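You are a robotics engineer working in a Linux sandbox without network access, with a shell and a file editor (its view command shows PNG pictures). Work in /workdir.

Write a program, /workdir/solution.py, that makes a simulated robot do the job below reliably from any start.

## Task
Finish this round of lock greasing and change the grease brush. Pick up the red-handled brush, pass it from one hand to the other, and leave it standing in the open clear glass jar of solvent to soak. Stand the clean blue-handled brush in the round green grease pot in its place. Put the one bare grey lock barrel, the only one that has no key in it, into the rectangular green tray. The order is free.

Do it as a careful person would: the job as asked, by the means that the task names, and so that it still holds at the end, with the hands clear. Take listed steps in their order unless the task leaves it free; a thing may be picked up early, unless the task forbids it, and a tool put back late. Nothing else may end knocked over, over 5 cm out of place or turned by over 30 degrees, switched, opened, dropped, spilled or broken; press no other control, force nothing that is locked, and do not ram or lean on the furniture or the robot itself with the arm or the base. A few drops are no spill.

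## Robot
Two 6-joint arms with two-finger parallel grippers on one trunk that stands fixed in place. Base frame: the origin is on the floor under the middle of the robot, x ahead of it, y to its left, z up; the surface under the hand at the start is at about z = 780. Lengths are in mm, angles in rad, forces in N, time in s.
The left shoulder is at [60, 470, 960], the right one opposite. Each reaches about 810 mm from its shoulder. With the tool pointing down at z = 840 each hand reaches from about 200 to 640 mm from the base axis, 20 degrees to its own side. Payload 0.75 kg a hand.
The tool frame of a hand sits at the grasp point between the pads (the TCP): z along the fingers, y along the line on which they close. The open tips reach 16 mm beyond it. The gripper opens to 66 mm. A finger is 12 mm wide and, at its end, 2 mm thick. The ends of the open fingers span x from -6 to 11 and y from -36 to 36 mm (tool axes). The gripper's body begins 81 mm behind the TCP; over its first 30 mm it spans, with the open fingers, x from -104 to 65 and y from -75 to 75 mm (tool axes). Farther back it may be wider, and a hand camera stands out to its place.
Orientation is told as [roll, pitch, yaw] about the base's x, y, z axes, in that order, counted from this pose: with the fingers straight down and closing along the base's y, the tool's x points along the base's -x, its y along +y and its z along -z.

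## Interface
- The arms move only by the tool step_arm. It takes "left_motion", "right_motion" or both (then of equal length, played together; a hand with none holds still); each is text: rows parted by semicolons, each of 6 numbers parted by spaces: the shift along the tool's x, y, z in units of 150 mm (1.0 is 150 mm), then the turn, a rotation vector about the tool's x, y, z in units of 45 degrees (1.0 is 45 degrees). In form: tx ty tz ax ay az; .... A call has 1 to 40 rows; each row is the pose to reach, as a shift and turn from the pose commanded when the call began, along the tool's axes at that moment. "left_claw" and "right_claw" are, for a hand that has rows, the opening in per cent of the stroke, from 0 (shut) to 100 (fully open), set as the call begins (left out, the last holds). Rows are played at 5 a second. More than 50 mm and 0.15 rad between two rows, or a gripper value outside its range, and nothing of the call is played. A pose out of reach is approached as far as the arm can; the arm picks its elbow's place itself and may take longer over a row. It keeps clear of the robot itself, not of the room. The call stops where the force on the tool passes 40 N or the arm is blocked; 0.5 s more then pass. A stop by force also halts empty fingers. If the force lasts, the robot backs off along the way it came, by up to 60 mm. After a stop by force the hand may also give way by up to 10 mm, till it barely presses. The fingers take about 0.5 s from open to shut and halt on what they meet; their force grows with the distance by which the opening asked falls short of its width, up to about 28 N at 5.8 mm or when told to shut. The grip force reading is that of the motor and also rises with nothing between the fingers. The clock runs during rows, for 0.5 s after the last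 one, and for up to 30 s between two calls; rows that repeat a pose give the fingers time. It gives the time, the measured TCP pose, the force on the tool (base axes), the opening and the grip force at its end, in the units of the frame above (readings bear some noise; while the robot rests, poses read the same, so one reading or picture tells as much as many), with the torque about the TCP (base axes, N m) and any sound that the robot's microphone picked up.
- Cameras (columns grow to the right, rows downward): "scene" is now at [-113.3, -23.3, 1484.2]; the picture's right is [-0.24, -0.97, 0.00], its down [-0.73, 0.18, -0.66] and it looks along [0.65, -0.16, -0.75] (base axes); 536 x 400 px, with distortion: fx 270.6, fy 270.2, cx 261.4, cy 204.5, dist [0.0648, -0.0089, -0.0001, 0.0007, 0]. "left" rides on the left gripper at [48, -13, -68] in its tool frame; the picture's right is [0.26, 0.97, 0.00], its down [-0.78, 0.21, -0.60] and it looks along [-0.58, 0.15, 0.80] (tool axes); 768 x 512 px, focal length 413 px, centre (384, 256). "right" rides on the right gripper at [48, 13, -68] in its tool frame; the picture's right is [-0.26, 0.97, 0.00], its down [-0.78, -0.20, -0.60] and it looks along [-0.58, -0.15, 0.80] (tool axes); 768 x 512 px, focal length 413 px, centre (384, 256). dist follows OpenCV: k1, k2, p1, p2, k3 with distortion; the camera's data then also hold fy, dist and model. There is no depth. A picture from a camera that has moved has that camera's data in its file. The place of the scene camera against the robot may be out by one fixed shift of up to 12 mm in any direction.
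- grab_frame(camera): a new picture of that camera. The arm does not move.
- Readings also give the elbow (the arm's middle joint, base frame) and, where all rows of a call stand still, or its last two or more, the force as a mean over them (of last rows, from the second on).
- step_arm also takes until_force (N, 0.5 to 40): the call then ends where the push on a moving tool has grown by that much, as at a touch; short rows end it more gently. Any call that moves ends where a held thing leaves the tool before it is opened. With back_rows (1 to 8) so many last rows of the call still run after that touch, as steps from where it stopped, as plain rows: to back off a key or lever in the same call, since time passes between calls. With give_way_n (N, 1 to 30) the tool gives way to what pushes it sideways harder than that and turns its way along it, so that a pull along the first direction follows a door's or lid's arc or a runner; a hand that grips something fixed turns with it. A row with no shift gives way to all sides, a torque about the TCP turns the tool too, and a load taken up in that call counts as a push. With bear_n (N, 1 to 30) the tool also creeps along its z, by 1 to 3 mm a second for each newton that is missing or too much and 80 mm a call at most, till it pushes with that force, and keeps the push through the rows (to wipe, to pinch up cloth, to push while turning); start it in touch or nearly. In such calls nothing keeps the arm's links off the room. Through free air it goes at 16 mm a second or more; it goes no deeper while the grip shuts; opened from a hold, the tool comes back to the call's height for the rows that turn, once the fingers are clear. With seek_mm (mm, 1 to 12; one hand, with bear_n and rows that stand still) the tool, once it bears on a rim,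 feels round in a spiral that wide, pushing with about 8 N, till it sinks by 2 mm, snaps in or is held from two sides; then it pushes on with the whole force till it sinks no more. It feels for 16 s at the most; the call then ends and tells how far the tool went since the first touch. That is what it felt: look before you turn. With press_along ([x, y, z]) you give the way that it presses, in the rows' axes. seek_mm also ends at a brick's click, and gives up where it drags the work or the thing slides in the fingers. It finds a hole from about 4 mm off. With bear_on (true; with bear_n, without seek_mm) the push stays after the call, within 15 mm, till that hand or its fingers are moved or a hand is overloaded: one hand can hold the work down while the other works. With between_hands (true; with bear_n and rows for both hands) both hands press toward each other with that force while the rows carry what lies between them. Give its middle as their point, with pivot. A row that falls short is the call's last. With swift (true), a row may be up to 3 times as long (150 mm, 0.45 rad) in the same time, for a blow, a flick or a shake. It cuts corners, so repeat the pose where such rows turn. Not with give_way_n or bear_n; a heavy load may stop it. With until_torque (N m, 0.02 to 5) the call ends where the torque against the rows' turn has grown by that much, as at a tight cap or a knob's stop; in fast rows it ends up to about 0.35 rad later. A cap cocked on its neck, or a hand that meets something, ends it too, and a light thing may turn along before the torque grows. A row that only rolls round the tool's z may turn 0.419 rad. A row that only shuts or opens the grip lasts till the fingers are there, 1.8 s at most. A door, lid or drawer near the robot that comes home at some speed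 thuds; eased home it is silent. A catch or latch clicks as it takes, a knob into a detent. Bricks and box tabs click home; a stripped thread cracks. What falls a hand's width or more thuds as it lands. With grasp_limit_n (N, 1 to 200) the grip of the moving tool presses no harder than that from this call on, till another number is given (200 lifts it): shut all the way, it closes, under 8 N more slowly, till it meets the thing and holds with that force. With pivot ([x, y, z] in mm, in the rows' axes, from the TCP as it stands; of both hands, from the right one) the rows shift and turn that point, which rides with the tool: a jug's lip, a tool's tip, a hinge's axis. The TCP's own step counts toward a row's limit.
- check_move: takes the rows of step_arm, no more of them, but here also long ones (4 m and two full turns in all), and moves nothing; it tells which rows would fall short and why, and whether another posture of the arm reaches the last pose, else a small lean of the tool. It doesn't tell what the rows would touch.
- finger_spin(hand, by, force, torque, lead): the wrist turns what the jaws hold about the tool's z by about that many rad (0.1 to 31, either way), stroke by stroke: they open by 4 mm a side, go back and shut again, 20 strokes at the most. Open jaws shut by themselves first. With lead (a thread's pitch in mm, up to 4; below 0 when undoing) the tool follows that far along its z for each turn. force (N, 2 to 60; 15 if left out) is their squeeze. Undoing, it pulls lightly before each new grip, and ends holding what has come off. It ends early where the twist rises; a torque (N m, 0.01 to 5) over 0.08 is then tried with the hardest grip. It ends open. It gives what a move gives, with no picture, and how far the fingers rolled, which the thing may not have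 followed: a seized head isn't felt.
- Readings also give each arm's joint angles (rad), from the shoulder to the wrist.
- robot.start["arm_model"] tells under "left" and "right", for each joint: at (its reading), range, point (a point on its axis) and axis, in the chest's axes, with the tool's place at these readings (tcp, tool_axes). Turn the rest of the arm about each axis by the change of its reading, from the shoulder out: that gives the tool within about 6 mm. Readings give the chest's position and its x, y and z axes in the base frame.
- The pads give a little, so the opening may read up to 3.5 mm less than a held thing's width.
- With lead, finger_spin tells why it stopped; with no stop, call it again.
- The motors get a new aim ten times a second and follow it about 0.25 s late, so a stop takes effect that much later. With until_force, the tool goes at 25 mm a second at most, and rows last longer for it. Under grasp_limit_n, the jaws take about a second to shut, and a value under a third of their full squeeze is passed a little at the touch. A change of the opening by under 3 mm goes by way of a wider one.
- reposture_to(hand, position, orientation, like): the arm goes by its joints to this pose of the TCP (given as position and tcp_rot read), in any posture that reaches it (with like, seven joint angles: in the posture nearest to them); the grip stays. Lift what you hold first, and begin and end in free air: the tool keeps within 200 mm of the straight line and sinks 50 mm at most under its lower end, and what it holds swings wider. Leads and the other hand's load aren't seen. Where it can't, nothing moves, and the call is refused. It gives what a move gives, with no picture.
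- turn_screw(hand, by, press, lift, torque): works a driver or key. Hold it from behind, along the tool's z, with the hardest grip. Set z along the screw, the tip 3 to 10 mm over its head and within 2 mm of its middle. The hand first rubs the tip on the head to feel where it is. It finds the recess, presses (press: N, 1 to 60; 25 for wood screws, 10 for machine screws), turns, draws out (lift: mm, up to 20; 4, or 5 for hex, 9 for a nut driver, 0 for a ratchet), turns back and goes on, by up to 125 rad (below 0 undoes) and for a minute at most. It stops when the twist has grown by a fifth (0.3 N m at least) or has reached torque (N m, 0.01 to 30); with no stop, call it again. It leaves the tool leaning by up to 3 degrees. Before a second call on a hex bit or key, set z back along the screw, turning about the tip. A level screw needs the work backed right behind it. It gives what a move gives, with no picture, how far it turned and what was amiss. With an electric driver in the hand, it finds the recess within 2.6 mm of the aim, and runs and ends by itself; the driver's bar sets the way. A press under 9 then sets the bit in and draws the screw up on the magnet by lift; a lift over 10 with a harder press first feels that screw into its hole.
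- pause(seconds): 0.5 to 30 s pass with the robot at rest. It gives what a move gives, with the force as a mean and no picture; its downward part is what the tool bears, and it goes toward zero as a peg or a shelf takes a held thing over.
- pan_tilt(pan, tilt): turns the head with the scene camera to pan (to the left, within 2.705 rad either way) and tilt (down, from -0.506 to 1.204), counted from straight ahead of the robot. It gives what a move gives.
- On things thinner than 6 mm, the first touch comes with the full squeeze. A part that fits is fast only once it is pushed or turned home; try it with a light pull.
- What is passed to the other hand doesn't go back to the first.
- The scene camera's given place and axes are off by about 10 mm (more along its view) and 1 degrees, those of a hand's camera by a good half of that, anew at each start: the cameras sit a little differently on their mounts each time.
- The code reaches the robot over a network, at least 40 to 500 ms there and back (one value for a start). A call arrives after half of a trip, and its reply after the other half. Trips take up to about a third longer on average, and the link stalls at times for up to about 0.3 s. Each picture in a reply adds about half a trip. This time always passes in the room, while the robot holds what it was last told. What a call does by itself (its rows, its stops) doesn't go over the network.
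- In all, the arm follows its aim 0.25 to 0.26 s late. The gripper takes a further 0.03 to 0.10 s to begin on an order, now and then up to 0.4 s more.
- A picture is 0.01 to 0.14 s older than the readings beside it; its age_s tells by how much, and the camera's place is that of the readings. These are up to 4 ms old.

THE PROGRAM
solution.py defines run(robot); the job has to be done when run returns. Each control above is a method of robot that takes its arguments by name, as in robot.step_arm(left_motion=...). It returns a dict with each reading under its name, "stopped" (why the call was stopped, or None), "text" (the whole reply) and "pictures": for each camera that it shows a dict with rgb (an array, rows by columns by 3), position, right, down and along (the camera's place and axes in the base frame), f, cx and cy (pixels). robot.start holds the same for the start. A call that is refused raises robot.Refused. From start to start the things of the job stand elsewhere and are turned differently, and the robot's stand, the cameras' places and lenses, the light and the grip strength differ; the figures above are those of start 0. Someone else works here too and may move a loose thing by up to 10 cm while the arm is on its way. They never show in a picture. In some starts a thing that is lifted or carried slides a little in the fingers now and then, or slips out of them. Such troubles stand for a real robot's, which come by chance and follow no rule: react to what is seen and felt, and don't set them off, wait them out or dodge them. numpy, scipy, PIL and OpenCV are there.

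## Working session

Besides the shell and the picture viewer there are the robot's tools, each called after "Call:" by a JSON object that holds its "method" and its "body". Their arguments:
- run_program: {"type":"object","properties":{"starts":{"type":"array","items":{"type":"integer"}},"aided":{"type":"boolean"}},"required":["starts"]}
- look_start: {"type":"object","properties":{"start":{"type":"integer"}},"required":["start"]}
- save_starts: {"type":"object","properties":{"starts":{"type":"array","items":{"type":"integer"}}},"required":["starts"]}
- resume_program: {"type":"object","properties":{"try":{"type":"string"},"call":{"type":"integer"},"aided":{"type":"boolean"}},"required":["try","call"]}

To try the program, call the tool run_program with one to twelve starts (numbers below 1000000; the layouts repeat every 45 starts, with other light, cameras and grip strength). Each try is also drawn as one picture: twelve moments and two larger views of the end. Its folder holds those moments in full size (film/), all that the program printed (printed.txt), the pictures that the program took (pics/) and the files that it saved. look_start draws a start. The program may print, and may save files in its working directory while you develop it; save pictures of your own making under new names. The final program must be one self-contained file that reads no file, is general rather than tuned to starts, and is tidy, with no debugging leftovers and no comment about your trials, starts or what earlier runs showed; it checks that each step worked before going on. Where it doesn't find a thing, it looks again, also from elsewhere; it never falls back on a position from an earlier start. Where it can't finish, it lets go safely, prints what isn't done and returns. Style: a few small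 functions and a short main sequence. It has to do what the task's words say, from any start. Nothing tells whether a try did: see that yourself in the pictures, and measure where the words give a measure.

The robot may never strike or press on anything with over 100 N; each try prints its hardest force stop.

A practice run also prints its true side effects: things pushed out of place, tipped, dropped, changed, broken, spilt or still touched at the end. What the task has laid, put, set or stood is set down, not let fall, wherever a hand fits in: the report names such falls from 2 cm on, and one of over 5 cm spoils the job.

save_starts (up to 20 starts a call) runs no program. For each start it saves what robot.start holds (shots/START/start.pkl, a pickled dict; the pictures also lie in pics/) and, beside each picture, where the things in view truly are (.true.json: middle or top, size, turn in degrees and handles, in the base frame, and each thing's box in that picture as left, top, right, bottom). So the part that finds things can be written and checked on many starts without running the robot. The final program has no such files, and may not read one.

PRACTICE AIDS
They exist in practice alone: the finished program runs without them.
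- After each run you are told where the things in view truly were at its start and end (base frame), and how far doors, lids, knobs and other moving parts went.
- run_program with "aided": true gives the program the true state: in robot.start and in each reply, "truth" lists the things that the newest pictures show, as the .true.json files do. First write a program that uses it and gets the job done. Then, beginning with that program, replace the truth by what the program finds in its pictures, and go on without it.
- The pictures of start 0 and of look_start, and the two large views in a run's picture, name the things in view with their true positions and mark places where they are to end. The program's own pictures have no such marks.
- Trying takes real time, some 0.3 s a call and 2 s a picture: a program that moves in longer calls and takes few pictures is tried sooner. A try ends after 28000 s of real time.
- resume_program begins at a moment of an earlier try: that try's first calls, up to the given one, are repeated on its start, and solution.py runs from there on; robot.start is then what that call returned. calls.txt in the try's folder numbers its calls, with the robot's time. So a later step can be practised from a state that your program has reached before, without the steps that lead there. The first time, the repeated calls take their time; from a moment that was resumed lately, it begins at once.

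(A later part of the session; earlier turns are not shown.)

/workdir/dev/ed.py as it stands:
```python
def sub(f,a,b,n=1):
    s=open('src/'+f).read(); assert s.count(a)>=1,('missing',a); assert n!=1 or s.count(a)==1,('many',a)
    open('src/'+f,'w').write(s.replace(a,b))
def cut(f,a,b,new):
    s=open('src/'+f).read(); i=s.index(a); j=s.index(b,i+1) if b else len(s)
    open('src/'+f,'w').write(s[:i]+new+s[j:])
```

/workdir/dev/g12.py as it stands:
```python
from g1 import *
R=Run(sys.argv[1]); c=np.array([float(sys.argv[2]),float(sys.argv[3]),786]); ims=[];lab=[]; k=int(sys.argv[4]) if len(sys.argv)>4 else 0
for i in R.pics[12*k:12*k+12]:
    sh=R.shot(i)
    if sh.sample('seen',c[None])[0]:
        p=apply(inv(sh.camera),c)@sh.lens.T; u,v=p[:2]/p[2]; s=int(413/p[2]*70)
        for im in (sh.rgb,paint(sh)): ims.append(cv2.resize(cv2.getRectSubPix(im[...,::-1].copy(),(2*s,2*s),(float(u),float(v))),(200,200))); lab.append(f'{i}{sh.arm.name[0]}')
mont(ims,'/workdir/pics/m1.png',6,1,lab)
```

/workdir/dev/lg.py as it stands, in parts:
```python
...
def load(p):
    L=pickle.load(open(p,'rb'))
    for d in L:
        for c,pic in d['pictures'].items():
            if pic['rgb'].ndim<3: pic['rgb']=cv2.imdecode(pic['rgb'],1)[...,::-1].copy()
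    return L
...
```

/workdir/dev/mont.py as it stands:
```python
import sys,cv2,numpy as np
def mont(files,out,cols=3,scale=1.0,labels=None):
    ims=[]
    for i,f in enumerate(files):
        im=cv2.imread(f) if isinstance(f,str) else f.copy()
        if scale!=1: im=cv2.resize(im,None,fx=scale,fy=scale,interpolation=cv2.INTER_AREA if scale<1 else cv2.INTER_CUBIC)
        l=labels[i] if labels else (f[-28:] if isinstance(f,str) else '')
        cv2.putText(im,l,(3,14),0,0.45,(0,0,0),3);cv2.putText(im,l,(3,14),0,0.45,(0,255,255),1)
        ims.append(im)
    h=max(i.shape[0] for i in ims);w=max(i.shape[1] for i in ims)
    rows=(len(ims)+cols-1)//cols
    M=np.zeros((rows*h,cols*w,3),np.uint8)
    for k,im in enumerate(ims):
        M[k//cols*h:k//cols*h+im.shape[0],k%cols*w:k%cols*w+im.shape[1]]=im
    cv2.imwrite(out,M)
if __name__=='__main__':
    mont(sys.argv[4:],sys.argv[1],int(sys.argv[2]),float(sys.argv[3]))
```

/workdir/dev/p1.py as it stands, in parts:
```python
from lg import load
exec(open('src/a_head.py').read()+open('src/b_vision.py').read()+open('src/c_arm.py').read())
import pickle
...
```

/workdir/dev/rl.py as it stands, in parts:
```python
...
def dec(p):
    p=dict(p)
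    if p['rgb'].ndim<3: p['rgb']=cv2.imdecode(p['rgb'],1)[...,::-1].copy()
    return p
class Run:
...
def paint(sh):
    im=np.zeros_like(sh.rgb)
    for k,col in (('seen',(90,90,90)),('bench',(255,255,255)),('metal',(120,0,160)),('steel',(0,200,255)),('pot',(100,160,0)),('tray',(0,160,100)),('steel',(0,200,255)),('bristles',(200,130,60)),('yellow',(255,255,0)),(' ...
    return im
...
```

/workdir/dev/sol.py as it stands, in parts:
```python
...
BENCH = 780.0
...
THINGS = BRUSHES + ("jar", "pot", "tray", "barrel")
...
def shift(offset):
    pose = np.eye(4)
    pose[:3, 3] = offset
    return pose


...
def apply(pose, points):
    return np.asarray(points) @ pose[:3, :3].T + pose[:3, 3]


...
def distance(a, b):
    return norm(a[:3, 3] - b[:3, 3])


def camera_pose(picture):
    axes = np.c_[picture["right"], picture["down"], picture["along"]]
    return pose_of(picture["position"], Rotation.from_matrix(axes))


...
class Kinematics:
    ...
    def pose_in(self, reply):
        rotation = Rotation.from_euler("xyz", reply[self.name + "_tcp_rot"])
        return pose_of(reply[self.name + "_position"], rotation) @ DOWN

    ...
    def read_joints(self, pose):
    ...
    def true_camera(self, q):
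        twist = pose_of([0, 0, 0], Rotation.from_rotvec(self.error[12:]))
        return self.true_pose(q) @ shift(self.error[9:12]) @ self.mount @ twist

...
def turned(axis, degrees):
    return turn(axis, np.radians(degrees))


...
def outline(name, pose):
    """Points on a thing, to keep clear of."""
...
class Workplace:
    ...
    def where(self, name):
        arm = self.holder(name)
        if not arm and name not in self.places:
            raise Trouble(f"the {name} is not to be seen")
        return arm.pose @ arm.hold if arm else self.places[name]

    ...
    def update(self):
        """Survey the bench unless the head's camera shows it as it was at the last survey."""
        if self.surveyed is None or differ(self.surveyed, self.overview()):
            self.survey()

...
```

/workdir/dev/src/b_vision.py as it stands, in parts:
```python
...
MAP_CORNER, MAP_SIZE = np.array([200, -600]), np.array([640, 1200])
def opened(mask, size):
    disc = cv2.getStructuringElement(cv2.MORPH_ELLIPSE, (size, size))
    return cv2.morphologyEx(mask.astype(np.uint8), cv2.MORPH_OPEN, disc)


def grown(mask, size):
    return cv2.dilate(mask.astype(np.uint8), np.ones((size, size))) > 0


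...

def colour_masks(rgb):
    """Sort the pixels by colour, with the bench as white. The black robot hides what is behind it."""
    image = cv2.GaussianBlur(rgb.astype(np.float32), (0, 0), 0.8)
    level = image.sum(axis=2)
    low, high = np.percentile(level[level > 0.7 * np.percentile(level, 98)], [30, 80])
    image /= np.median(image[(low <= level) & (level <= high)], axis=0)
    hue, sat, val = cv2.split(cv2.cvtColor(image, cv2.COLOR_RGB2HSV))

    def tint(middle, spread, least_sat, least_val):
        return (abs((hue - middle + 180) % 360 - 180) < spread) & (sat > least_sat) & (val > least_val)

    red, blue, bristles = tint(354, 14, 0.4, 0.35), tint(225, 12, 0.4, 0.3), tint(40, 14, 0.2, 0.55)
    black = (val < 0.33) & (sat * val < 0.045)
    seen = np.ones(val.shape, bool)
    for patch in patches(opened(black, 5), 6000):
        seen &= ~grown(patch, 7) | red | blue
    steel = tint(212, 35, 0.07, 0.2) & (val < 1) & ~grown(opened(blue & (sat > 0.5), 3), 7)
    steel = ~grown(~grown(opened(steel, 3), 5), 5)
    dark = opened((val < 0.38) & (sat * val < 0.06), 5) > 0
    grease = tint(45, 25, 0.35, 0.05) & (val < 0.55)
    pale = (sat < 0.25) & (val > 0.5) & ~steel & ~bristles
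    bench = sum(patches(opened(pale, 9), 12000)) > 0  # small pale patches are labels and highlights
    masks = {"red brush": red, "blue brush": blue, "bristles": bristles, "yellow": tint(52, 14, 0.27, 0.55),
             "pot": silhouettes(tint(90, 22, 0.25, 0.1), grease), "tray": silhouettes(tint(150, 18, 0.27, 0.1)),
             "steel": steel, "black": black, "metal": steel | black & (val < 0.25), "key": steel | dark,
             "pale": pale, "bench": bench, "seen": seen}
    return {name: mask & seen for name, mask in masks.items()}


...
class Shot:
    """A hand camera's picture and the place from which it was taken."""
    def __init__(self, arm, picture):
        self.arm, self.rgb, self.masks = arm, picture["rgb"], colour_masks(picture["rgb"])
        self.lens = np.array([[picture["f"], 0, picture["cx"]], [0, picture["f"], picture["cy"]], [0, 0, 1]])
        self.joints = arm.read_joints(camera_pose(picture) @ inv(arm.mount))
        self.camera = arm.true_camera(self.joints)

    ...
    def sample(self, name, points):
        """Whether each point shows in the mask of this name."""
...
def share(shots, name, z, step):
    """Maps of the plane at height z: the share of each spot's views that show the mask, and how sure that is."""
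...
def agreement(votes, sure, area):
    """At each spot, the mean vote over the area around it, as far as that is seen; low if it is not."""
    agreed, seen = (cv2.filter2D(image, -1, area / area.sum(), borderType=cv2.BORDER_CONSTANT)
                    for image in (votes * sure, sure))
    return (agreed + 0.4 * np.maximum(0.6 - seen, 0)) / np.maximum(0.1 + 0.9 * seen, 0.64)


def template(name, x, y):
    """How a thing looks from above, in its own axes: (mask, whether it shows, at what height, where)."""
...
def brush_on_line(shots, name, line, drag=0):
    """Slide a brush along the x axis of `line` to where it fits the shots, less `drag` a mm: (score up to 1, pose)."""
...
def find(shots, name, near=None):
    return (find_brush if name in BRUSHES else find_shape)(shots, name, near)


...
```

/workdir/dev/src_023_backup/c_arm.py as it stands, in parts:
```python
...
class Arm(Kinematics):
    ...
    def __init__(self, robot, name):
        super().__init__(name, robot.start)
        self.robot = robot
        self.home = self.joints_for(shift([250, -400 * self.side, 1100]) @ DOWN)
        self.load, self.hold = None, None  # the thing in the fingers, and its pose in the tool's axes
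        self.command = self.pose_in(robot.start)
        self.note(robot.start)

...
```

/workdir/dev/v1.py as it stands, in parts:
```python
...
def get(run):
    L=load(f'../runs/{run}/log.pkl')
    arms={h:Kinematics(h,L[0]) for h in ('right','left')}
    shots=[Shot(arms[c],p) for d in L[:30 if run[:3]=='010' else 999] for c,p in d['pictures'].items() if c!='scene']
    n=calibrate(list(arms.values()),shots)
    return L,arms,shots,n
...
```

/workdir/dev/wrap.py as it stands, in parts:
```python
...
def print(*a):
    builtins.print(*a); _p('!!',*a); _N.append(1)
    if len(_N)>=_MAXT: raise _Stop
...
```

```bash
cd /workdir/dev; cat v3.py; echo ---; cat v5.py; cat > w1.py <<'E'
from rl import *
def stats(rgb):
    im=cv2.GaussianBlur(rgb.astype(np.float32),(0,0),0.8); lv=im.sum(2); lo,hi=np.percentile(lv[lv>0.7*np.percentile(lv,98)],[30,80]); m=(lo<=lv)&(lv<=hi)
    noise=np.std((rgb-im)[cv2.erode(m.astype(np.uint8),np.ones((3,3)))>0])
    return np.median(im[m],axis=0).round().astype(int),(im.max(2)>251)[lv>0.7*np.percentile(lv,98)].mean(),noise
if __name__=='__main__':
  seen={}
  for f in sorted(glob.glob('/workdir/runs/0[12]*/clutter.pkl')):
    n=f.split('/')[-2]
    if n>='015': seen[int(n.split('start')[1])]=n
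  rows=[]
  for k,n in seen.items():
    R=Run(n)
    for h,i in (('left',3),('right',9)):
        w,c,no=stats(dec(R.L[R.pics[i]]['pictures'][h])['rgb']); w0,c0,n0=stats(R.start['pictures'][h]['rgb']); rows.append((w.max(),round(c,2),n,h[0],w,w0,round(c0,2),round(float(no),1)))
  rows.sort(key=lambda r:r[:2])
  for r in rows[:5]+rows[-12:]: print(*r)
  print(len(rows))
E
python3 w1.py
```

```text
from rl import *
def barrel_map(shots):
    step=2;y, x = np.mgrid[-45:46, -45:46] * step
    maps = [np.array(share(shots, mask, BENCH + height, step)) for mask, _, height, _ in template('barrel', x, y)]
    out=[]
    for yaw in np.radians(np.arange(0, 180, 5)):
        layers = template('barrel', x * np.cos(yaw) + y * np.sin(yaw), y * np.cos(yaw) - x * np.sin(yaw))
        out.append([agreement(votes if shows else 1 - votes, sure, area) for (votes, sure), (_, shows, _, area) in zip(maps, layers)])
    return np.array(out)
for f in sorted(sum((glob.glob(f'/workdir/runs/{a}*') for a in sys.argv[1:]),[])):
    R=Run(f.split('/')[-1]); n0=next(i for i,d in enumerate(R.L) if d.get('places'))
    shots=[R.shot(i) for i in R.pics if i<n0]
    A=barrel_map(shots); P=A.prod(1); S=P.max(0); o=f.split('/')[-1]
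    for k in range(3):
        _,s,_,(u,v)=cv2.minMaxLoc(S); o+=f' | {s:.2f} {MAP_CORNER+2*np.array([u,v])} {(A[P[:,v,u].argmax(),:,v,u]*100).astype(int) if k<2 else ""}'; cv2.circle(S,(u,v),25,0,-1)
    print(o,flush=True)
---
from rl import *
import re
ims=[];lab=[]
show=sys.argv[1]=='s'
for f in sorted(sum((glob.glob(f'/workdir/runs/{a}') for a in sys.argv[2:]),[])):
    n=f.split('/')[-1]; R=Run(n); last=None; o=n
    for l in open(f+'/out.txt'):
        if ' PIC ' in l: last=int(l.split()[0])
        if 'find barrel 1 ' in l:
            t=eval(l.split('true ')[1].rsplit(' ',1)[0]); sh=R.shot(last); x,y,_=t[0]
            s,P=find_shape([sh],'barrel',shift([x,y,786])); o+=f' | {l.split()[3]}>{s:.2f} {(P[:2,3]-[x,y]).astype(int)} {int((np.degrees(np.arctan2(P[1,0],P[0,0]))-t[1]+45)%90-45)}'
            p=apply(inv(sh.camera),P[:3,3])@sh.lens.T; u,v=(p[:2]/p[2]).astype(int)
            if show:
                for im in (sh.rgb,paint(sh)):
                    im=np.pad(im,((110,110),(110,110),(0,0)))[v:v+220,u:u+220]; ims.append(im[...,::-1]); lab.append(f'{n[4:]} {last}')
                break
    print(o,flush=True)
if show: mont(ims,'/workdir/pics/m1.png',6,1,lab)
162 0.0 020_start35 r [162 162 157] [166 166 161] 0.0 0.6
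163 0.0 020_start35 l [163 163 159] [183 183 179] 0.0 0.6
166 0.0 024_start218 l [166 164 154] [170 168 158] 0.0 0.9
172 0.0 022_start0 l [172 164 146] [172 164 146] 0.0 0.8
175 0.0 019_start20 l [175 174 170] [171 169 165] 0.0 0.7
241 0.04 023_start6 l [241 235 228] [229 224 218] 0.02 0.6
241 0.25 018_start14 r [241 212 192] [238 209 190] 0.01 0.6
241 0.27 024_start188 l [241 233 218] [253 245 228] 0.51 0.7
242 0.08 020_start34 l [241 242 229] [254 254 242] 0.58 0.9
244 0.12 019_start27 l [244 230 215] [224 211 197] 0.0 0.6
244 0.18 022_start11 r [244 232 211] [254 254 232] 0.82 0.7
246 0.28 017_start13 l [246 241 238] [202 198 196] 0.0 0.7
251 0.44 015_start1 l [251 249 242] [217 215 210] 0.0 0.9
252 0.47 024_start189 l [252 235 207] [243 226 200] 0.17 0.7
253 0.49 019_start21 l [253 237 217] [225 210 193] 0.0 0.6
254 0.63 023_start6 r [254 254 245] [243 241 231] 0.06 0.8
255 0.77 024_start185 l [255 242 215] [255 243 217] 0.81 0.5
114
```

```bash
cd /workdir/dev; cat > w2.py <<'E'
from rl import *
def allruns():
    seen={}
    for f in sorted(glob.glob('/workdir/runs/0[1-9]*/clutter.pkl')):
        n=f.split('/')[-2]
        if n>='015' and n[:3] not in('022','023'): seen[int(n.split('start')[1])]=n
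    return seen
import json
def truth(k):
    T={}
    for f in glob.glob(f'/workdir/shots/{k%45}/pics/*.true.json'):
        d=json.load(open(f))
        for t in (d if isinstance(d,list) else d.get('things',d.get('truth'))): T[t['name']]=t
    return T
if __name__=='__main__':
  rows=[]
  for k,n in allruns().items():
    R=Run(n); P=next((d['places'] for d in R.L if d.get('places'))); B=P.get('barrel',shift([620,122,786])@turned('z',110))
    g=np.array([[x,y,3] for x in np.arange(-11,12) for y in np.arange(-4,4.1)]); pts=apply(B,g); acc={'left':[],'right':[]}
    for i in R.pics[:12]:
        (c,p),=R.L[i]['pictures'].items(); p=dec(p); a=R.arms[c]; cam=a.true_camera(a.read_joints(camera_pose(p)@inv(a.mount)))
        q=apply(inv(cam),pts); uv=(q[:,:2]/q[:,2:]*p['f']+[p['cx'],p['cy']]).round().astype(int)
        if uv.min()<0 or uv[:,0].max()>767 or uv[:,1].max()>511 or q[:,2].min()<0: continue
        im=cv2.GaussianBlur(p['rgb'].astype(np.float32),(0,0),0.8); lv=im.sum(2); lo,hi=np.percentile(lv[lv>0.7*np.percentile(lv,98)],[30,80]); w=np.median(im[(lo<=lv)&(lv<=hi)],axis=0)
        un=(lv>0.7*np.percentile(lv,98))&(im.max(2)<250); lo,hi=np.percentile(lv[un],[30,80]); w2=np.median(im[un&(lo<=lv)&(lv<=hi)],axis=0); w2=w2*np.max(w/w2)
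        px=im[uv[:,1],uv[:,0]]; m=np.median(px/w,axis=0); m2=np.median(px/w2,axis=0)
        if 0.3<m.max()<0.9 and m[1]<m[2]+0.03: acc[c].append([m.max(),1-m[0]/m[2],1-m2[0]/m2[2],w2.max()/1000])
    for c,v in acc.items():
        if v: rows.append((*np.round(np.median(v,axis=0),3),np.round(np.min(v,axis=0)[2],3),np.round(np.max(v,axis=0)[3],3),len(v),n,c))
  rows.sort(key=lambda r:r[1])
  for r in rows[:14]+rows[len(rows)//2:][:1]+rows[-3:]: print(*r)
E
python3 w2.py
```

```text
0.511 0.059 0.1 0.268 0.036 0.268 2 020_start34 left
0.751 0.086 0.155 0.274 0.14 0.286 6 024_start185 left
0.494 0.088 0.109 0.257 0.056 0.264 2 019_start27 left
0.531 0.122 0.127 0.244 0.093 0.245 2 024_start219 left
0.629 0.14 0.14 0.228 0.129 0.229 2 024_start185 right
0.677 0.141 0.14 0.236 0.14 0.236 1 024_start207 left
0.753 0.143 0.146 0.248 0.144 0.253 3 016_start38 left
0.725 0.143 0.166 0.257 0.158 0.28 4 019_start27 right
0.47 0.144 0.144 0.221 0.098 0.231 2 019_start29 left
0.757 0.147 0.172 0.261 0.159 0.267 4 018_start11 right
0.515 0.147 0.149 0.247 0.11 0.255 2 020_start43 left
0.683 0.149 0.149 0.203 0.149 0.203 1 017_start4 left
0.733 0.151 0.167 0.259 0.165 0.261 2 019_start21 left
0.652 0.152 0.172 0.261 0.163 0.262 3 018_start14 right
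0.66 0.173 0.176 0.241 0.165 0.242 2 017_start6 left
0.62 0.193 0.193 0.178 0.193 0.178 1 021_start41 left
0.68 0.195 0.195 0.192 0.188 0.202 3 024_start222 left
0.669 0.197 0.197 0.179 0.197 0.179 1 020_start35 left
```

```bash
cd /workdir/dev; cat > /tmp/e.py <<'E'
from ed import *
cut('b_vision.py','def colour_masks','    def tint(','''def balanced(rgb):
    """The picture with the bench as white. An overexposed bench shows its colour only where it is shaded."""
    image = cv2.GaussianBlur(rgb.astype(np.float32), (0, 0), 0.8)
    level, clipped = image.sum(axis=2), image > 248

    def typical(mask):
        low, high = np.percentile(level[mask], [30, 80], method="nearest")
        return np.median(image[mask & (low <= level) & (level <= high)], axis=0)

    bright = level > 0.7 * np.percentile(level, 98)
    colour = typical(bright & ~clipped.any(axis=2))
    image /= colour * max(typical(bright) / colour)
    return np.where(clipped, image.max(axis=2, keepdims=True), image)


def colour_masks(rgb):
    """Sort the pixels by colour. The black robot hides what is behind it."""
    hue, sat, val = cv2.split(cv2.cvtColor(balanced(rgb), cv2.COLOR_RGB2HSV))

''')
E
PYTHONPATH=. python3 /tmp/e.py; python3 g12.py 024_start185 616 114
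cat > w3.py <<'E'
"""layer values of barrel candidates, plain and with more exposure"""
from w2 import *
def barrel_map(shots):
    step=2;y, x = np.mgrid[-25:26, -25:26] * step
    maps = [np.array(share(shots, mask, BENCH + height, step)) for mask, _, height, _ in template('barrel', x, y)]
    out=[]
    for yaw in np.radians(np.arange(0, 180, 5)):
        layers = template('barrel', x * np.cos(yaw) + y * np.sin(yaw), y * np.cos(yaw) - x * np.sin(yaw))
        A=np.array([agreement(votes if shows else 1 - votes, sure, area) for (votes, sure), (_, shows, _, area) in zip(maps, layers)])
        v,u=np.nonzero((A[0]>0.39)&(A.prod(0)>0.2)); out.append(np.c_[MAP_CORNER+2*np.c_[u,v],A[:,v,u].T])
    return np.vstack(out).astype(np.float32)
def gained(R,i,g):
    (c,p),=R.L[i]['pictures'].items(); p=dec(p); p['rgb']=np.clip(p['rgb']*g[c],0,255).round().astype(np.uint8); return Shot(R.arms[c],p)
if __name__=='__main__':
  from w1 import stats
  out={}
  for k,n in list(allruns().items())[int(sys.argv[1])::2]:
    R=Run(n); T=truth(k%45)
    P=next((d['places'] for d in R.L if d.get('places'))); B=P.get('barrel',shift([620,122,786]))[:2,3]
    w={h:np.median([stats(dec(R.L[i]['pictures'][h])['rgb'])[0].max() for i in R.pics[:12] if h in R.L[i]['pictures']]) for h in R.arms}
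    for W in (0,275):
        shots=[gained(R,i,{h:(W or w[h])/w[h] for h in w}) for i in R.pics[:12]]
        out[n,W]=B,barrel_map(shots),{nm:(lambda r:(round(r[0],2),round(distance(r[1],P[nm])) if r[1] is not None else 999))(find(shots,nm)) for nm in THINGS[:5]}
  pickle.dump(out,open(f'/tmp/w3_{sys.argv[1]}.pkl','wb'))
E
sed -i 's/; T=truth(k%45)//' w3.py; export OMP_NUM_THREADS=1 OPENBLAS_NUM_THREADS=1; time (python3 w3.py 0 & python3 w3.py 1; wait)
```

```text
real	7m28.533s
user	14m30.544s
sys	0m2.894s
```

View /workdir/pics/m1.png

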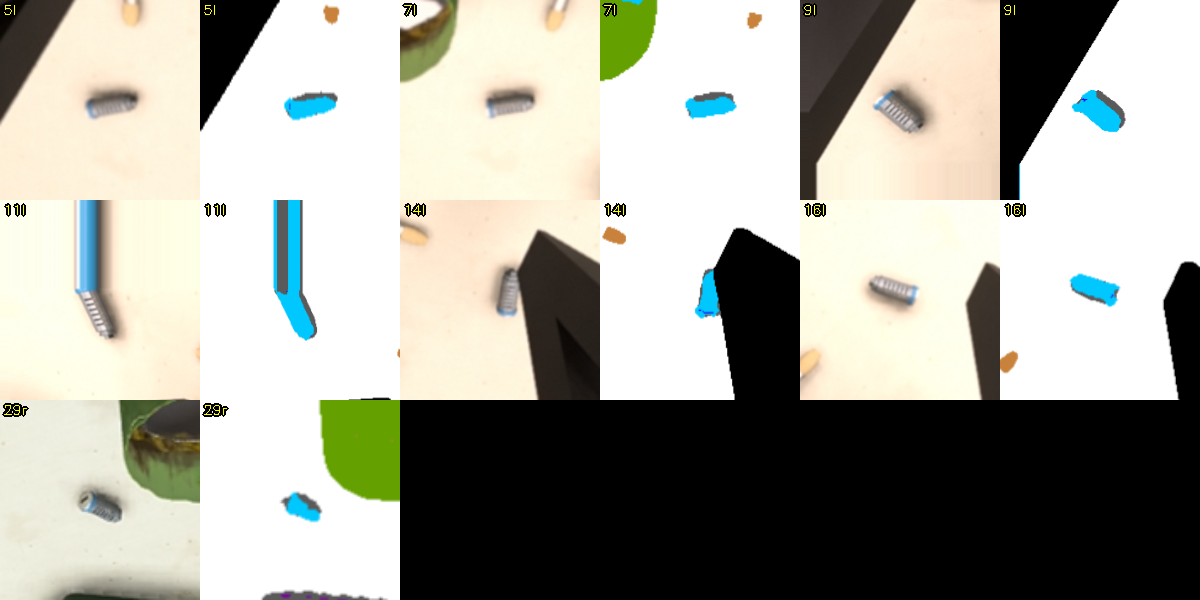

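```bash
cd /workdir/dev; cat > w4.py <<'E'
import pickle,numpy as np
np.set_printoptions(precision=2,suppress=True,linewidth=200)
D={}
for i in '01': D.update(pickle.load(open(f'/tmp/w3_{i}.pkl','rb')))
def sc(e,W):
    r=[]
    for (n,w),(B,A,_) in D.items():
        if w!=W: continue
        s=A[:,2]**e[0]*A[:,3]**e[1]*(A[:,5]*A[:,6])**e[2]; d=np.linalg.norm(A[:,:2]-B,axis=1)
        t=np.argmax(s*(d<15)); f=np.argmax(s*(d>30)); r.append((s[t],s[f],n,A[t],A[f]))
    return r
for W in (0,275):
    for e in ((1,2,1),(1,1,1),(1,1,2),(1,2,2),(1,2,3),(.7,2,2),(1,3,2)):
        r=sc(e,W); print(W,e,np.sort([x[0] for x in r])[[0,1,2,len(r)//2]],np.sort([x[1] for x in r])[::-1][[0,1,2,len(r)//2]])
    r=sc((1,2,1),W)
    for x in sorted(r,key=lambda x:x[0])[:5]: print(' T',round(x[0],2),x[2],x[3])
    for x in sorted(r,key=lambda x:-x[1])[:5]: print(' F',round(x[1],2),x[2],x[4])
    for nm in ('red brush','blue brush','jar','pot','tray'):
        v=[(float(o[nm][0]),o[nm][1],n[9:]) for (n,w),(_,_,o) in D.items() if w==W]; print(nm,sorted(v)[:3],max(v,key=lambda x:x[1]))
E
python3 w4.py
```

```text
0 (1, 2, 1) [0.64 0.68 0.7  0.79] [0.62 0.6  0.59 0.46]
0 (1, 1, 1) [0.73 0.73 0.74 0.83] [0.72 0.71 0.7  0.59]
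0 (1, 1, 2) [0.62 0.66 0.67 0.79] [0.68 0.68 0.67 0.57]
0 (1, 2, 2) [0.58 0.58 0.62 0.77] [0.59 0.57 0.55 0.44]
0 (1, 2, 3) [0.49 0.54 0.58 0.74] [0.57 0.54 0.53 0.43]
0 (0.7, 2, 2) [0.59 0.6  0.66 0.8 ] [0.62 0.62 0.59 0.49]
0 (1, 3, 2) [0.51 0.54 0.58 0.74] [0.51 0.51 0.48 0.36]
 T 0.64 024_start219 [ 566.   -130.      0.91    0.87    0.87    0.93    0.99]
 T 0.68 021_start32 [ 566.   -138.      0.93    0.93    0.93    0.85    1.  ]
 T 0.7 020_start43 [ 624.   -128.      0.95    0.89    0.89    0.94    0.99]
 T 0.71 018_start10 [ 570.   -132.      0.89    0.97    0.97    0.85    1.  ]
 T 0.73 018_start17 [ 564.   -138.      0.89    0.94    0.94    0.97    0.95]
 F 0.62 016_start0 [ 660.   -488.      0.89    0.86    0.86    0.99    0.96]
 F 0.6 018_start14 [ 660.   -386.      0.89    0.84    0.84    0.98    0.98]
 F 0.59 019_start20 [ 656.   -492.      0.85    0.86    0.86    0.98    0.96]
 F 0.57 020_start37 [ 662.   -388.      0.84    0.84    0.84    0.98    0.99]
 F 0.57 024_start196 [ 594.   -360.      0.67    0.94    0.94    0.96    0.99]
red brush [(0.69, 1, '18'), (0.75, 1, '3'), (0.85, 0, '13')] (0.92, 5, '37')
blue brush [(0.81, 1, '19'), (0.81, 1, '30'), (0.84, 0, '6')] (0.86, 2, '0')
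jar [(0.75, 0, '7'), (0.78, 0, '23'), (0.8, 0, '20')] (0.88, 0, '0')
pot [(0.77, 0, '23'), (0.86, 0, '18'), (0.86, 0, '31')] (0.91, 1, '11')
tray [(0.87, 3, '185'), (0.9, 0, '13'), (0.9, 0, '207')] (0.87, 3, '185')
275 (1, 2, 1) [0.53 0.56 0.58 0.77] [0.57 0.55 0.55 0.45]
275 (1, 1, 1) [0.64 0.67 0.69 0.82] [0.69 0.68 0.67 0.59]
275 (1, 1, 2) [0.52 0.57 0.58 0.78] [0.67 0.65 0.64 0.56]
275 (1, 2, 2) [0.43 0.49 0.52 0.73] [0.54 0.52 0.52 0.43]
275 (1, 2, 3) [0.36 0.43 0.44 0.7 ] [0.53 0.5  0.5  0.42]
275 (0.7, 2, 2) [0.44 0.51 0.54 0.76] [0.62 0.58 0.57 0.48]
275 (1, 3, 2) [0.36 0.42 0.45 0.7 ] [0.51 0.46 0.45 0.35]
 T 0.53 021_start32 [ 566.   -138.      0.94    0.84    0.84    0.81    1.  ]
 T 0.56 018_start17 [ 564.   -138.      0.9     0.84    0.84    0.97    0.91]
 T 0.58 024_start219 [ 566.   -128.      0.91    0.84    0.84    0.93    0.99]
 T 0.62 018_start10 [ 570.   -132.      0.92    0.9     0.9     0.84    1.  ]
 T 0.62 020_start35 [566.   -90.     0.91   0.91   0.91   0.83   0.99]
 F 0.57 024_start196 [ 594.   -360.      0.67    0.94    0.94    0.96    0.99]
 F 0.55 018_start14 [ 660.   -386.      0.83    0.83    0.83    0.98    0.98]
 F 0.55 024_start224 [ 676.   -484.      0.86    0.84    0.84    0.98    0.92]
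 F 0.54 018_start12 [ 668.   -480.      0.75    0.92    0.92    0.93    0.91]
 F 0.54 017_start4 [ 556.   -320.      0.68    0.95    0.95    0.96    0.92]
red brush [(0.69, 1, '18'), (0.75, 3, '3'), (0.8, 2, '44')] (0.92, 6, '37')
blue brush [(0.76, 1, '30'), (0.76, 1, '6'), (0.77, 0, '185')] (0.87, 4, '24')
jar [(0.69, 0, '7'), (0.7, 0, '9'), (0.73, 0, '34')] (0.85, 1, '0')
pot [(0.77, 0, '23'), (0.84, 0, '31'), (0.85, 0, '222')] (0.91, 1, '2')
tray [(0.87, 3, '185'), (0.88, 0, '191'), (0.88, 2, '13')] (0.87, 3, '185')
```

```bash
cd /workdir/dev; cat > g13.py <<'E'
from w3 import *
from w1 import stats
ims=[];lab=[]
for a in sys.argv[1:]:
    n,x,y,W=a.split(','); R=Run(n); c=np.array([float(x),float(y),786]); W=int(W)
    w={h:np.median([stats(dec(R.L[i]['pictures'][h])['rgb'])[0].max() for i in R.pics[:12] if h in R.L[i]['pictures']]) for h in R.arms}; row=[]
    for i in R.pics[:12]:
        sh=gained(R,i,{h:(W or w[h])/w[h] for h in w})
        if sh.sample('seen',c+np.array([[0,0,0],[0,20,0],[0,-20,0]])).any():
            p=apply(inv(sh.camera),c)@sh.lens.T; u,v=p[:2]/p[2]; s=int(413/p[2]*60)
            row.append(np.vstack([cv2.resize(cv2.getRectSubPix(np.pad(im[...,::-1],((1,1),(1,1),(0,0))),(2*s,2*s),(float(u+1),float(v+1))),(130,130)) for im in (sh.rgb,paint(sh))]))
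    ims.append(np.hstack((row+[row[0]*0]*10)[:10]))
cv2.imwrite('/workdir/pics/m1.png',np.vstack(ims))
E
python3 g13.py 024_start219,566,-130,0 021_start32,566,-138,275 016_start0,660,-488,0 024_start196,594,-360,0
```

```text
(no output)
```

View /workdir/pics/m1.png

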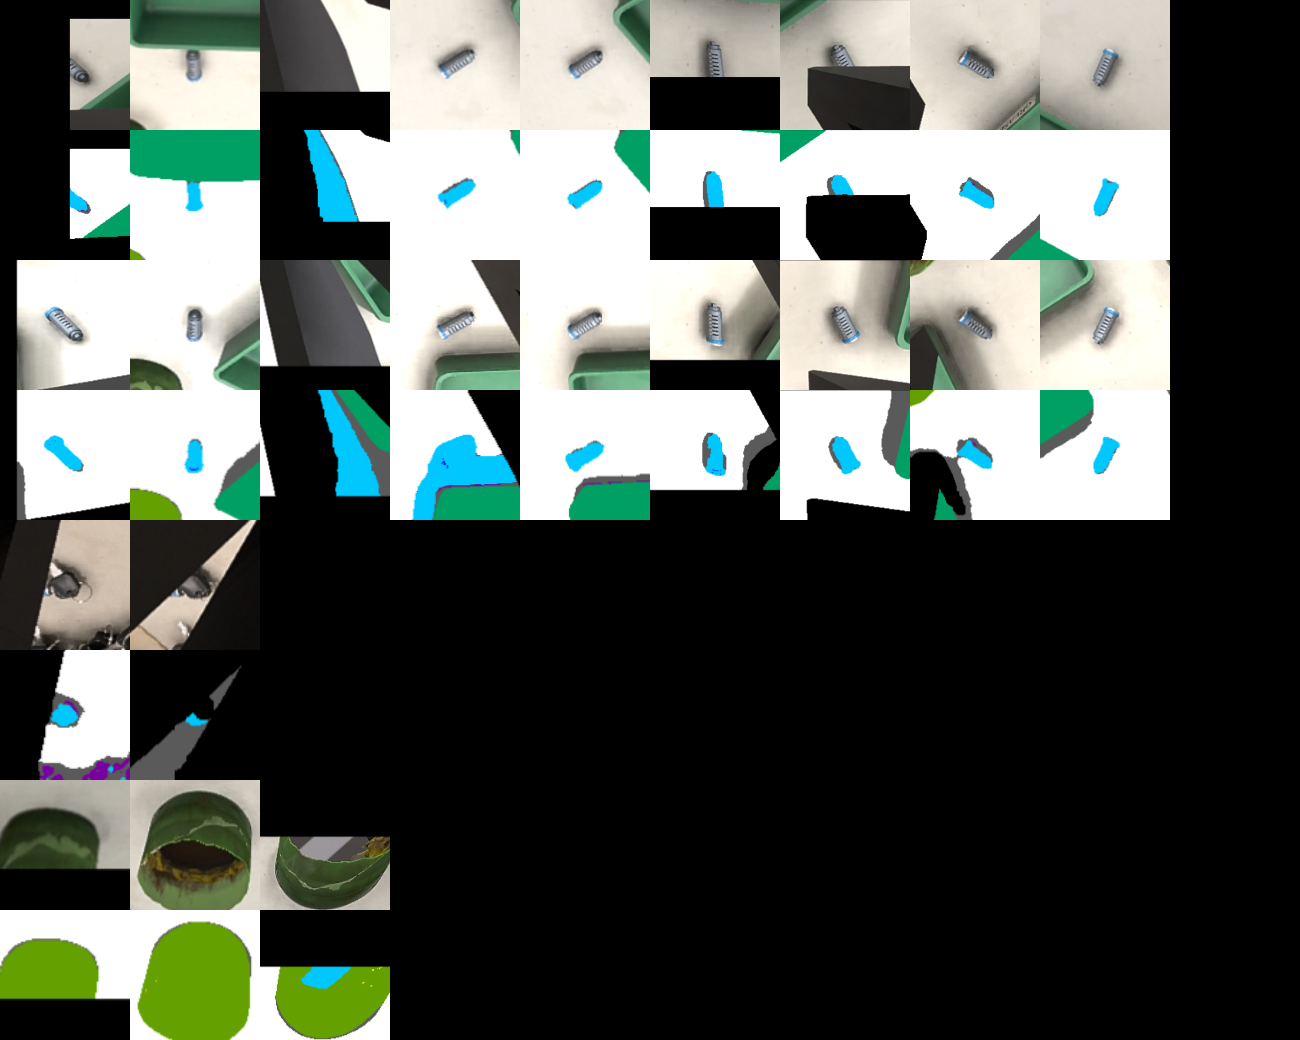

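```bash
cd /workdir/dev; cat > /tmp/e.py <<'E'
from ed import *
cut('b_vision.py','def balanced','def colour_masks','''def balanced(rgb):
    """The picture with the bench as white. An overexposed bench shows its colour only where it is shaded."""
    image = cv2.GaussianBlur(rgb.astype(np.float32), (0, 0), 0.8)
    level, clipped = image.sum(axis=2), image > 248
    bright = level > 0.7 * np.percentile(level, 98)
    low, high = np.percentile(level[bright], [30, 80])
    bench = (low <= level) & (level <= high)
    colour = np.median(image[grown(bench, 15) & bright & ~clipped.any(axis=2)], axis=0)
    image /= colour * max(np.median(image[bench], axis=0) / colour)
    return np.where(clipped, image.max(axis=2, keepdims=True), image)


''')
sub('b_vision.py','''    masks = {"red brush": red, "blue brush": blue, "bristles": bristles, "yellow": tint(52, 14, 0.27, 0.55),
             "pot"''','''    masks = {"red brush": red, "blue brush": blue, "bristles": bristles, "yellow": tint(52, 14, 0.27, 0.55),
             "pot"''')
sub('b_vision.py','def colour_masks(rgb):\n    """Sort the pixels by colour. The black robot hides what is behind it."""','def colour_masks(rgb, fingers):\n    """Sort the pixels by colour. The black robot hides what is behind it, as do its `fingers` where they gleam."""')
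sub('b_vision.py','''    dark = opened((val''','''    seen &= ~(steel & fingers)
    dark = opened((val''')
sub('b_vision.py','''        self.arm, self.rgb, self.masks = arm, picture["rgb"], colour_masks(picture["rgb"])
''','''        self.arm, self.rgb, self.masks = arm, picture["rgb"], colour_masks(picture["rgb"], arm.hidden > 0)
        arm.hidden += np.where(self.masks["seen"], -1, 1)
''')
sub('c_arm.py','''        self.command = self.pose_in(robot.start)
''','''        self.hidden = 0  # for each pixel of the camera, how much more often than not the robot has filled it
        self.command = self.pose_in(robot.start)
''')
E
PYTHONPATH=. python3 /tmp/e.py;  export OMP_NUM_THREADS=1 OPENBLAS_NUM_THREADS=1; (python3 w3.py 0 & python3 w3.py 1; wait); sed -i 's/for e in ((1,2,1),.*/for e in ((1,2,1),(1,2,2),(1,3,2)):/' w4.py; python3 w4.py
```

```text
0 (1, 2, 1) [0.7  0.74 0.76 0.8 ] [0.62 0.61 0.61 0.46]
0 (1, 2, 2) [0.62 0.7  0.71 0.77] [0.59 0.59 0.58 0.44]
0 (1, 3, 2) [0.59 0.67 0.67 0.74] [0.55 0.51 0.51 0.37]
 T 0.7 018_start10 [ 570.   -132.      0.89    0.97    0.97    0.85    1.  ]
 T 0.74 024_start188 [ 574.   -138.      0.81    0.96    0.96    0.98    0.99]
 T 0.76 018_start11 [ 562.   -188.      0.88    0.95    0.95    0.95    0.99]
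 T 0.76 024_start191 [ 564.   -188.      0.87    0.95    0.95    0.96    0.99]
 T 0.76 018_start17 [ 564.   -138.      0.88    0.97    0.97    0.97    0.95]
 F 0.62 019_start20 [ 656.   -492.      0.85    0.88    0.88    0.98    0.96]
 F 0.61 016_start0 [ 660.   -486.      0.84    0.87    0.87    0.99    0.97]
 F 0.61 018_start14 [ 660.   -386.      0.74    0.93    0.93    0.98    0.98]
 F 0.6 024_start224 [ 678.   -486.      0.86    0.86    0.86    0.97    0.96]
 F 0.57 024_start196 [ 594.   -360.      0.67    0.95    0.95    0.96    0.99]
red brush [(0.69, 1, '18'), (0.75, 1, '3'), (0.85, 0, '13')] (0.92, 5, '37')
blue brush [(0.81, 1, '19'), (0.81, 1, '30'), (0.84, 0, '6')] (0.86, 3, '11')
jar [(0.75, 0, '7'), (0.8, 0, '20'), (0.8, 0, '203')] (0.88, 0, '0')
pot [(0.77, 0, '23'), (0.86, 0, '18'), (0.86, 0, '31')] (0.91, 1, '11')
tray [(0.86, 3, '185'), (0.9, 0, '13'), (0.9, 0, '207')] (0.86, 3, '185')
275 (1, 2, 1) [0.67 0.7  0.7  0.78] [0.65 0.62 0.62 0.47]
275 (1, 2, 2) [0.6  0.65 0.66 0.75] [0.62 0.59 0.58 0.44]
275 (1, 3, 2) [0.57 0.62 0.63 0.71] [0.55 0.55 0.54 0.36]
 T 0.67 024_start219 [ 566.   -130.      0.77    0.96    0.96    0.97    0.99]
 T 0.7 024_start207 [ 568.   -186.      0.83    0.94    0.94    0.95    1.  ]
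 T 0.7 018_start10 [ 570.   -132.      0.89    0.95    0.95    0.87    1.  ]
 T 0.7 019_start27 [ 570.   -188.      0.83    0.95    0.95    0.95    0.99]
 T 0.71 018_start11 [ 562.   -188.      0.83    0.95    0.95    0.95    0.99]
 F 0.65 019_start20 [ 656.   -492.      0.84    0.9     0.9     0.98    0.97]
 F 0.62 018_start14 [ 660.   -386.      0.75    0.93    0.93    0.98    0.98]
 F 0.62 019_start27 [ 592.   -536.      0.76    0.93    0.93    0.98    0.97]
 F 0.58 024_start196 [ 594.   -360.      0.63    0.97    0.97    0.98    0.99]
 F 0.57 017_start16 [ 670.   -486.      0.84    0.84    0.84    0.98    0.98]
red brush [(0.69, 1, '18'), (0.75, 3, '3'), (0.81, 1, '44')] (0.87, 312, '27')
blue brush [(0.76, 0, '30'), (0.77, 0, '185'), (0.77, 1, '19')] (0.79, 5, '17')
jar [(0.72, 0, '7'), (0.77, 0, '23'), (0.78, 0, '9')] (0.88, 1, '0')
pot [(0.77, 0, '23'), (0.85, 0, '222'), (0.86, 0, '18')] (0.93, 1, '2')
tray [(0.86, 3, '185'), (0.88, 0, '13'), (0.89, 0, '38')] (0.86, 3, '185')
```

```bash
cd /workdir/dev; cat > g14.py <<'E'
from w3 import *
from w1 import stats
n,W,name=sys.argv[1],int(sys.argv[2]),sys.argv[3]; R=Run(n)
w={h:np.median([stats(dec(R.L[i]['pictures'][h])['rgb'])[0].max() for i in R.pics[:12] if h in R.L[i]['pictures']]) for h in R.arms}
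shots=[gained(R,i,{h:(W or w[h])/w[h] for h in w}) for i in R.pics[:12]]
s,P=find(shots,name); print(s,P[:3,3],P[:3,0]); Q=next((d['places'] for d in R.L if d.get('places')))[name]; print(Q[:3,3],Q[:3,0],brush_on_line(shots,name,Q)[0]); ims=[]
for sh in shots:
    im=sh.rgb[...,::-1].copy(); im[sh.masks[name]]=(255,0,255)
    for p in apply(inv(sh.camera),outline(name,P))@sh.lens.T:
        if p[2]>1: cv2.circle(im,tuple((p[:2]/p[2]).astype(int).tolist()),4,(0,255,0),-1)
    ims.append(im)
mont(ims,'/workdir/pics/m1.png',4,0.4,['']*12)
E
python3 g14.py 019_start27 275 'red brush'
```

```text
0.8748035569893546 [ 253.7 -434.   783.3] [-0.3 -0.9 -0. ]
[ 361.3 -141.6  784. ] [0.3 0.9 0. ] 0.8486444786831783
```

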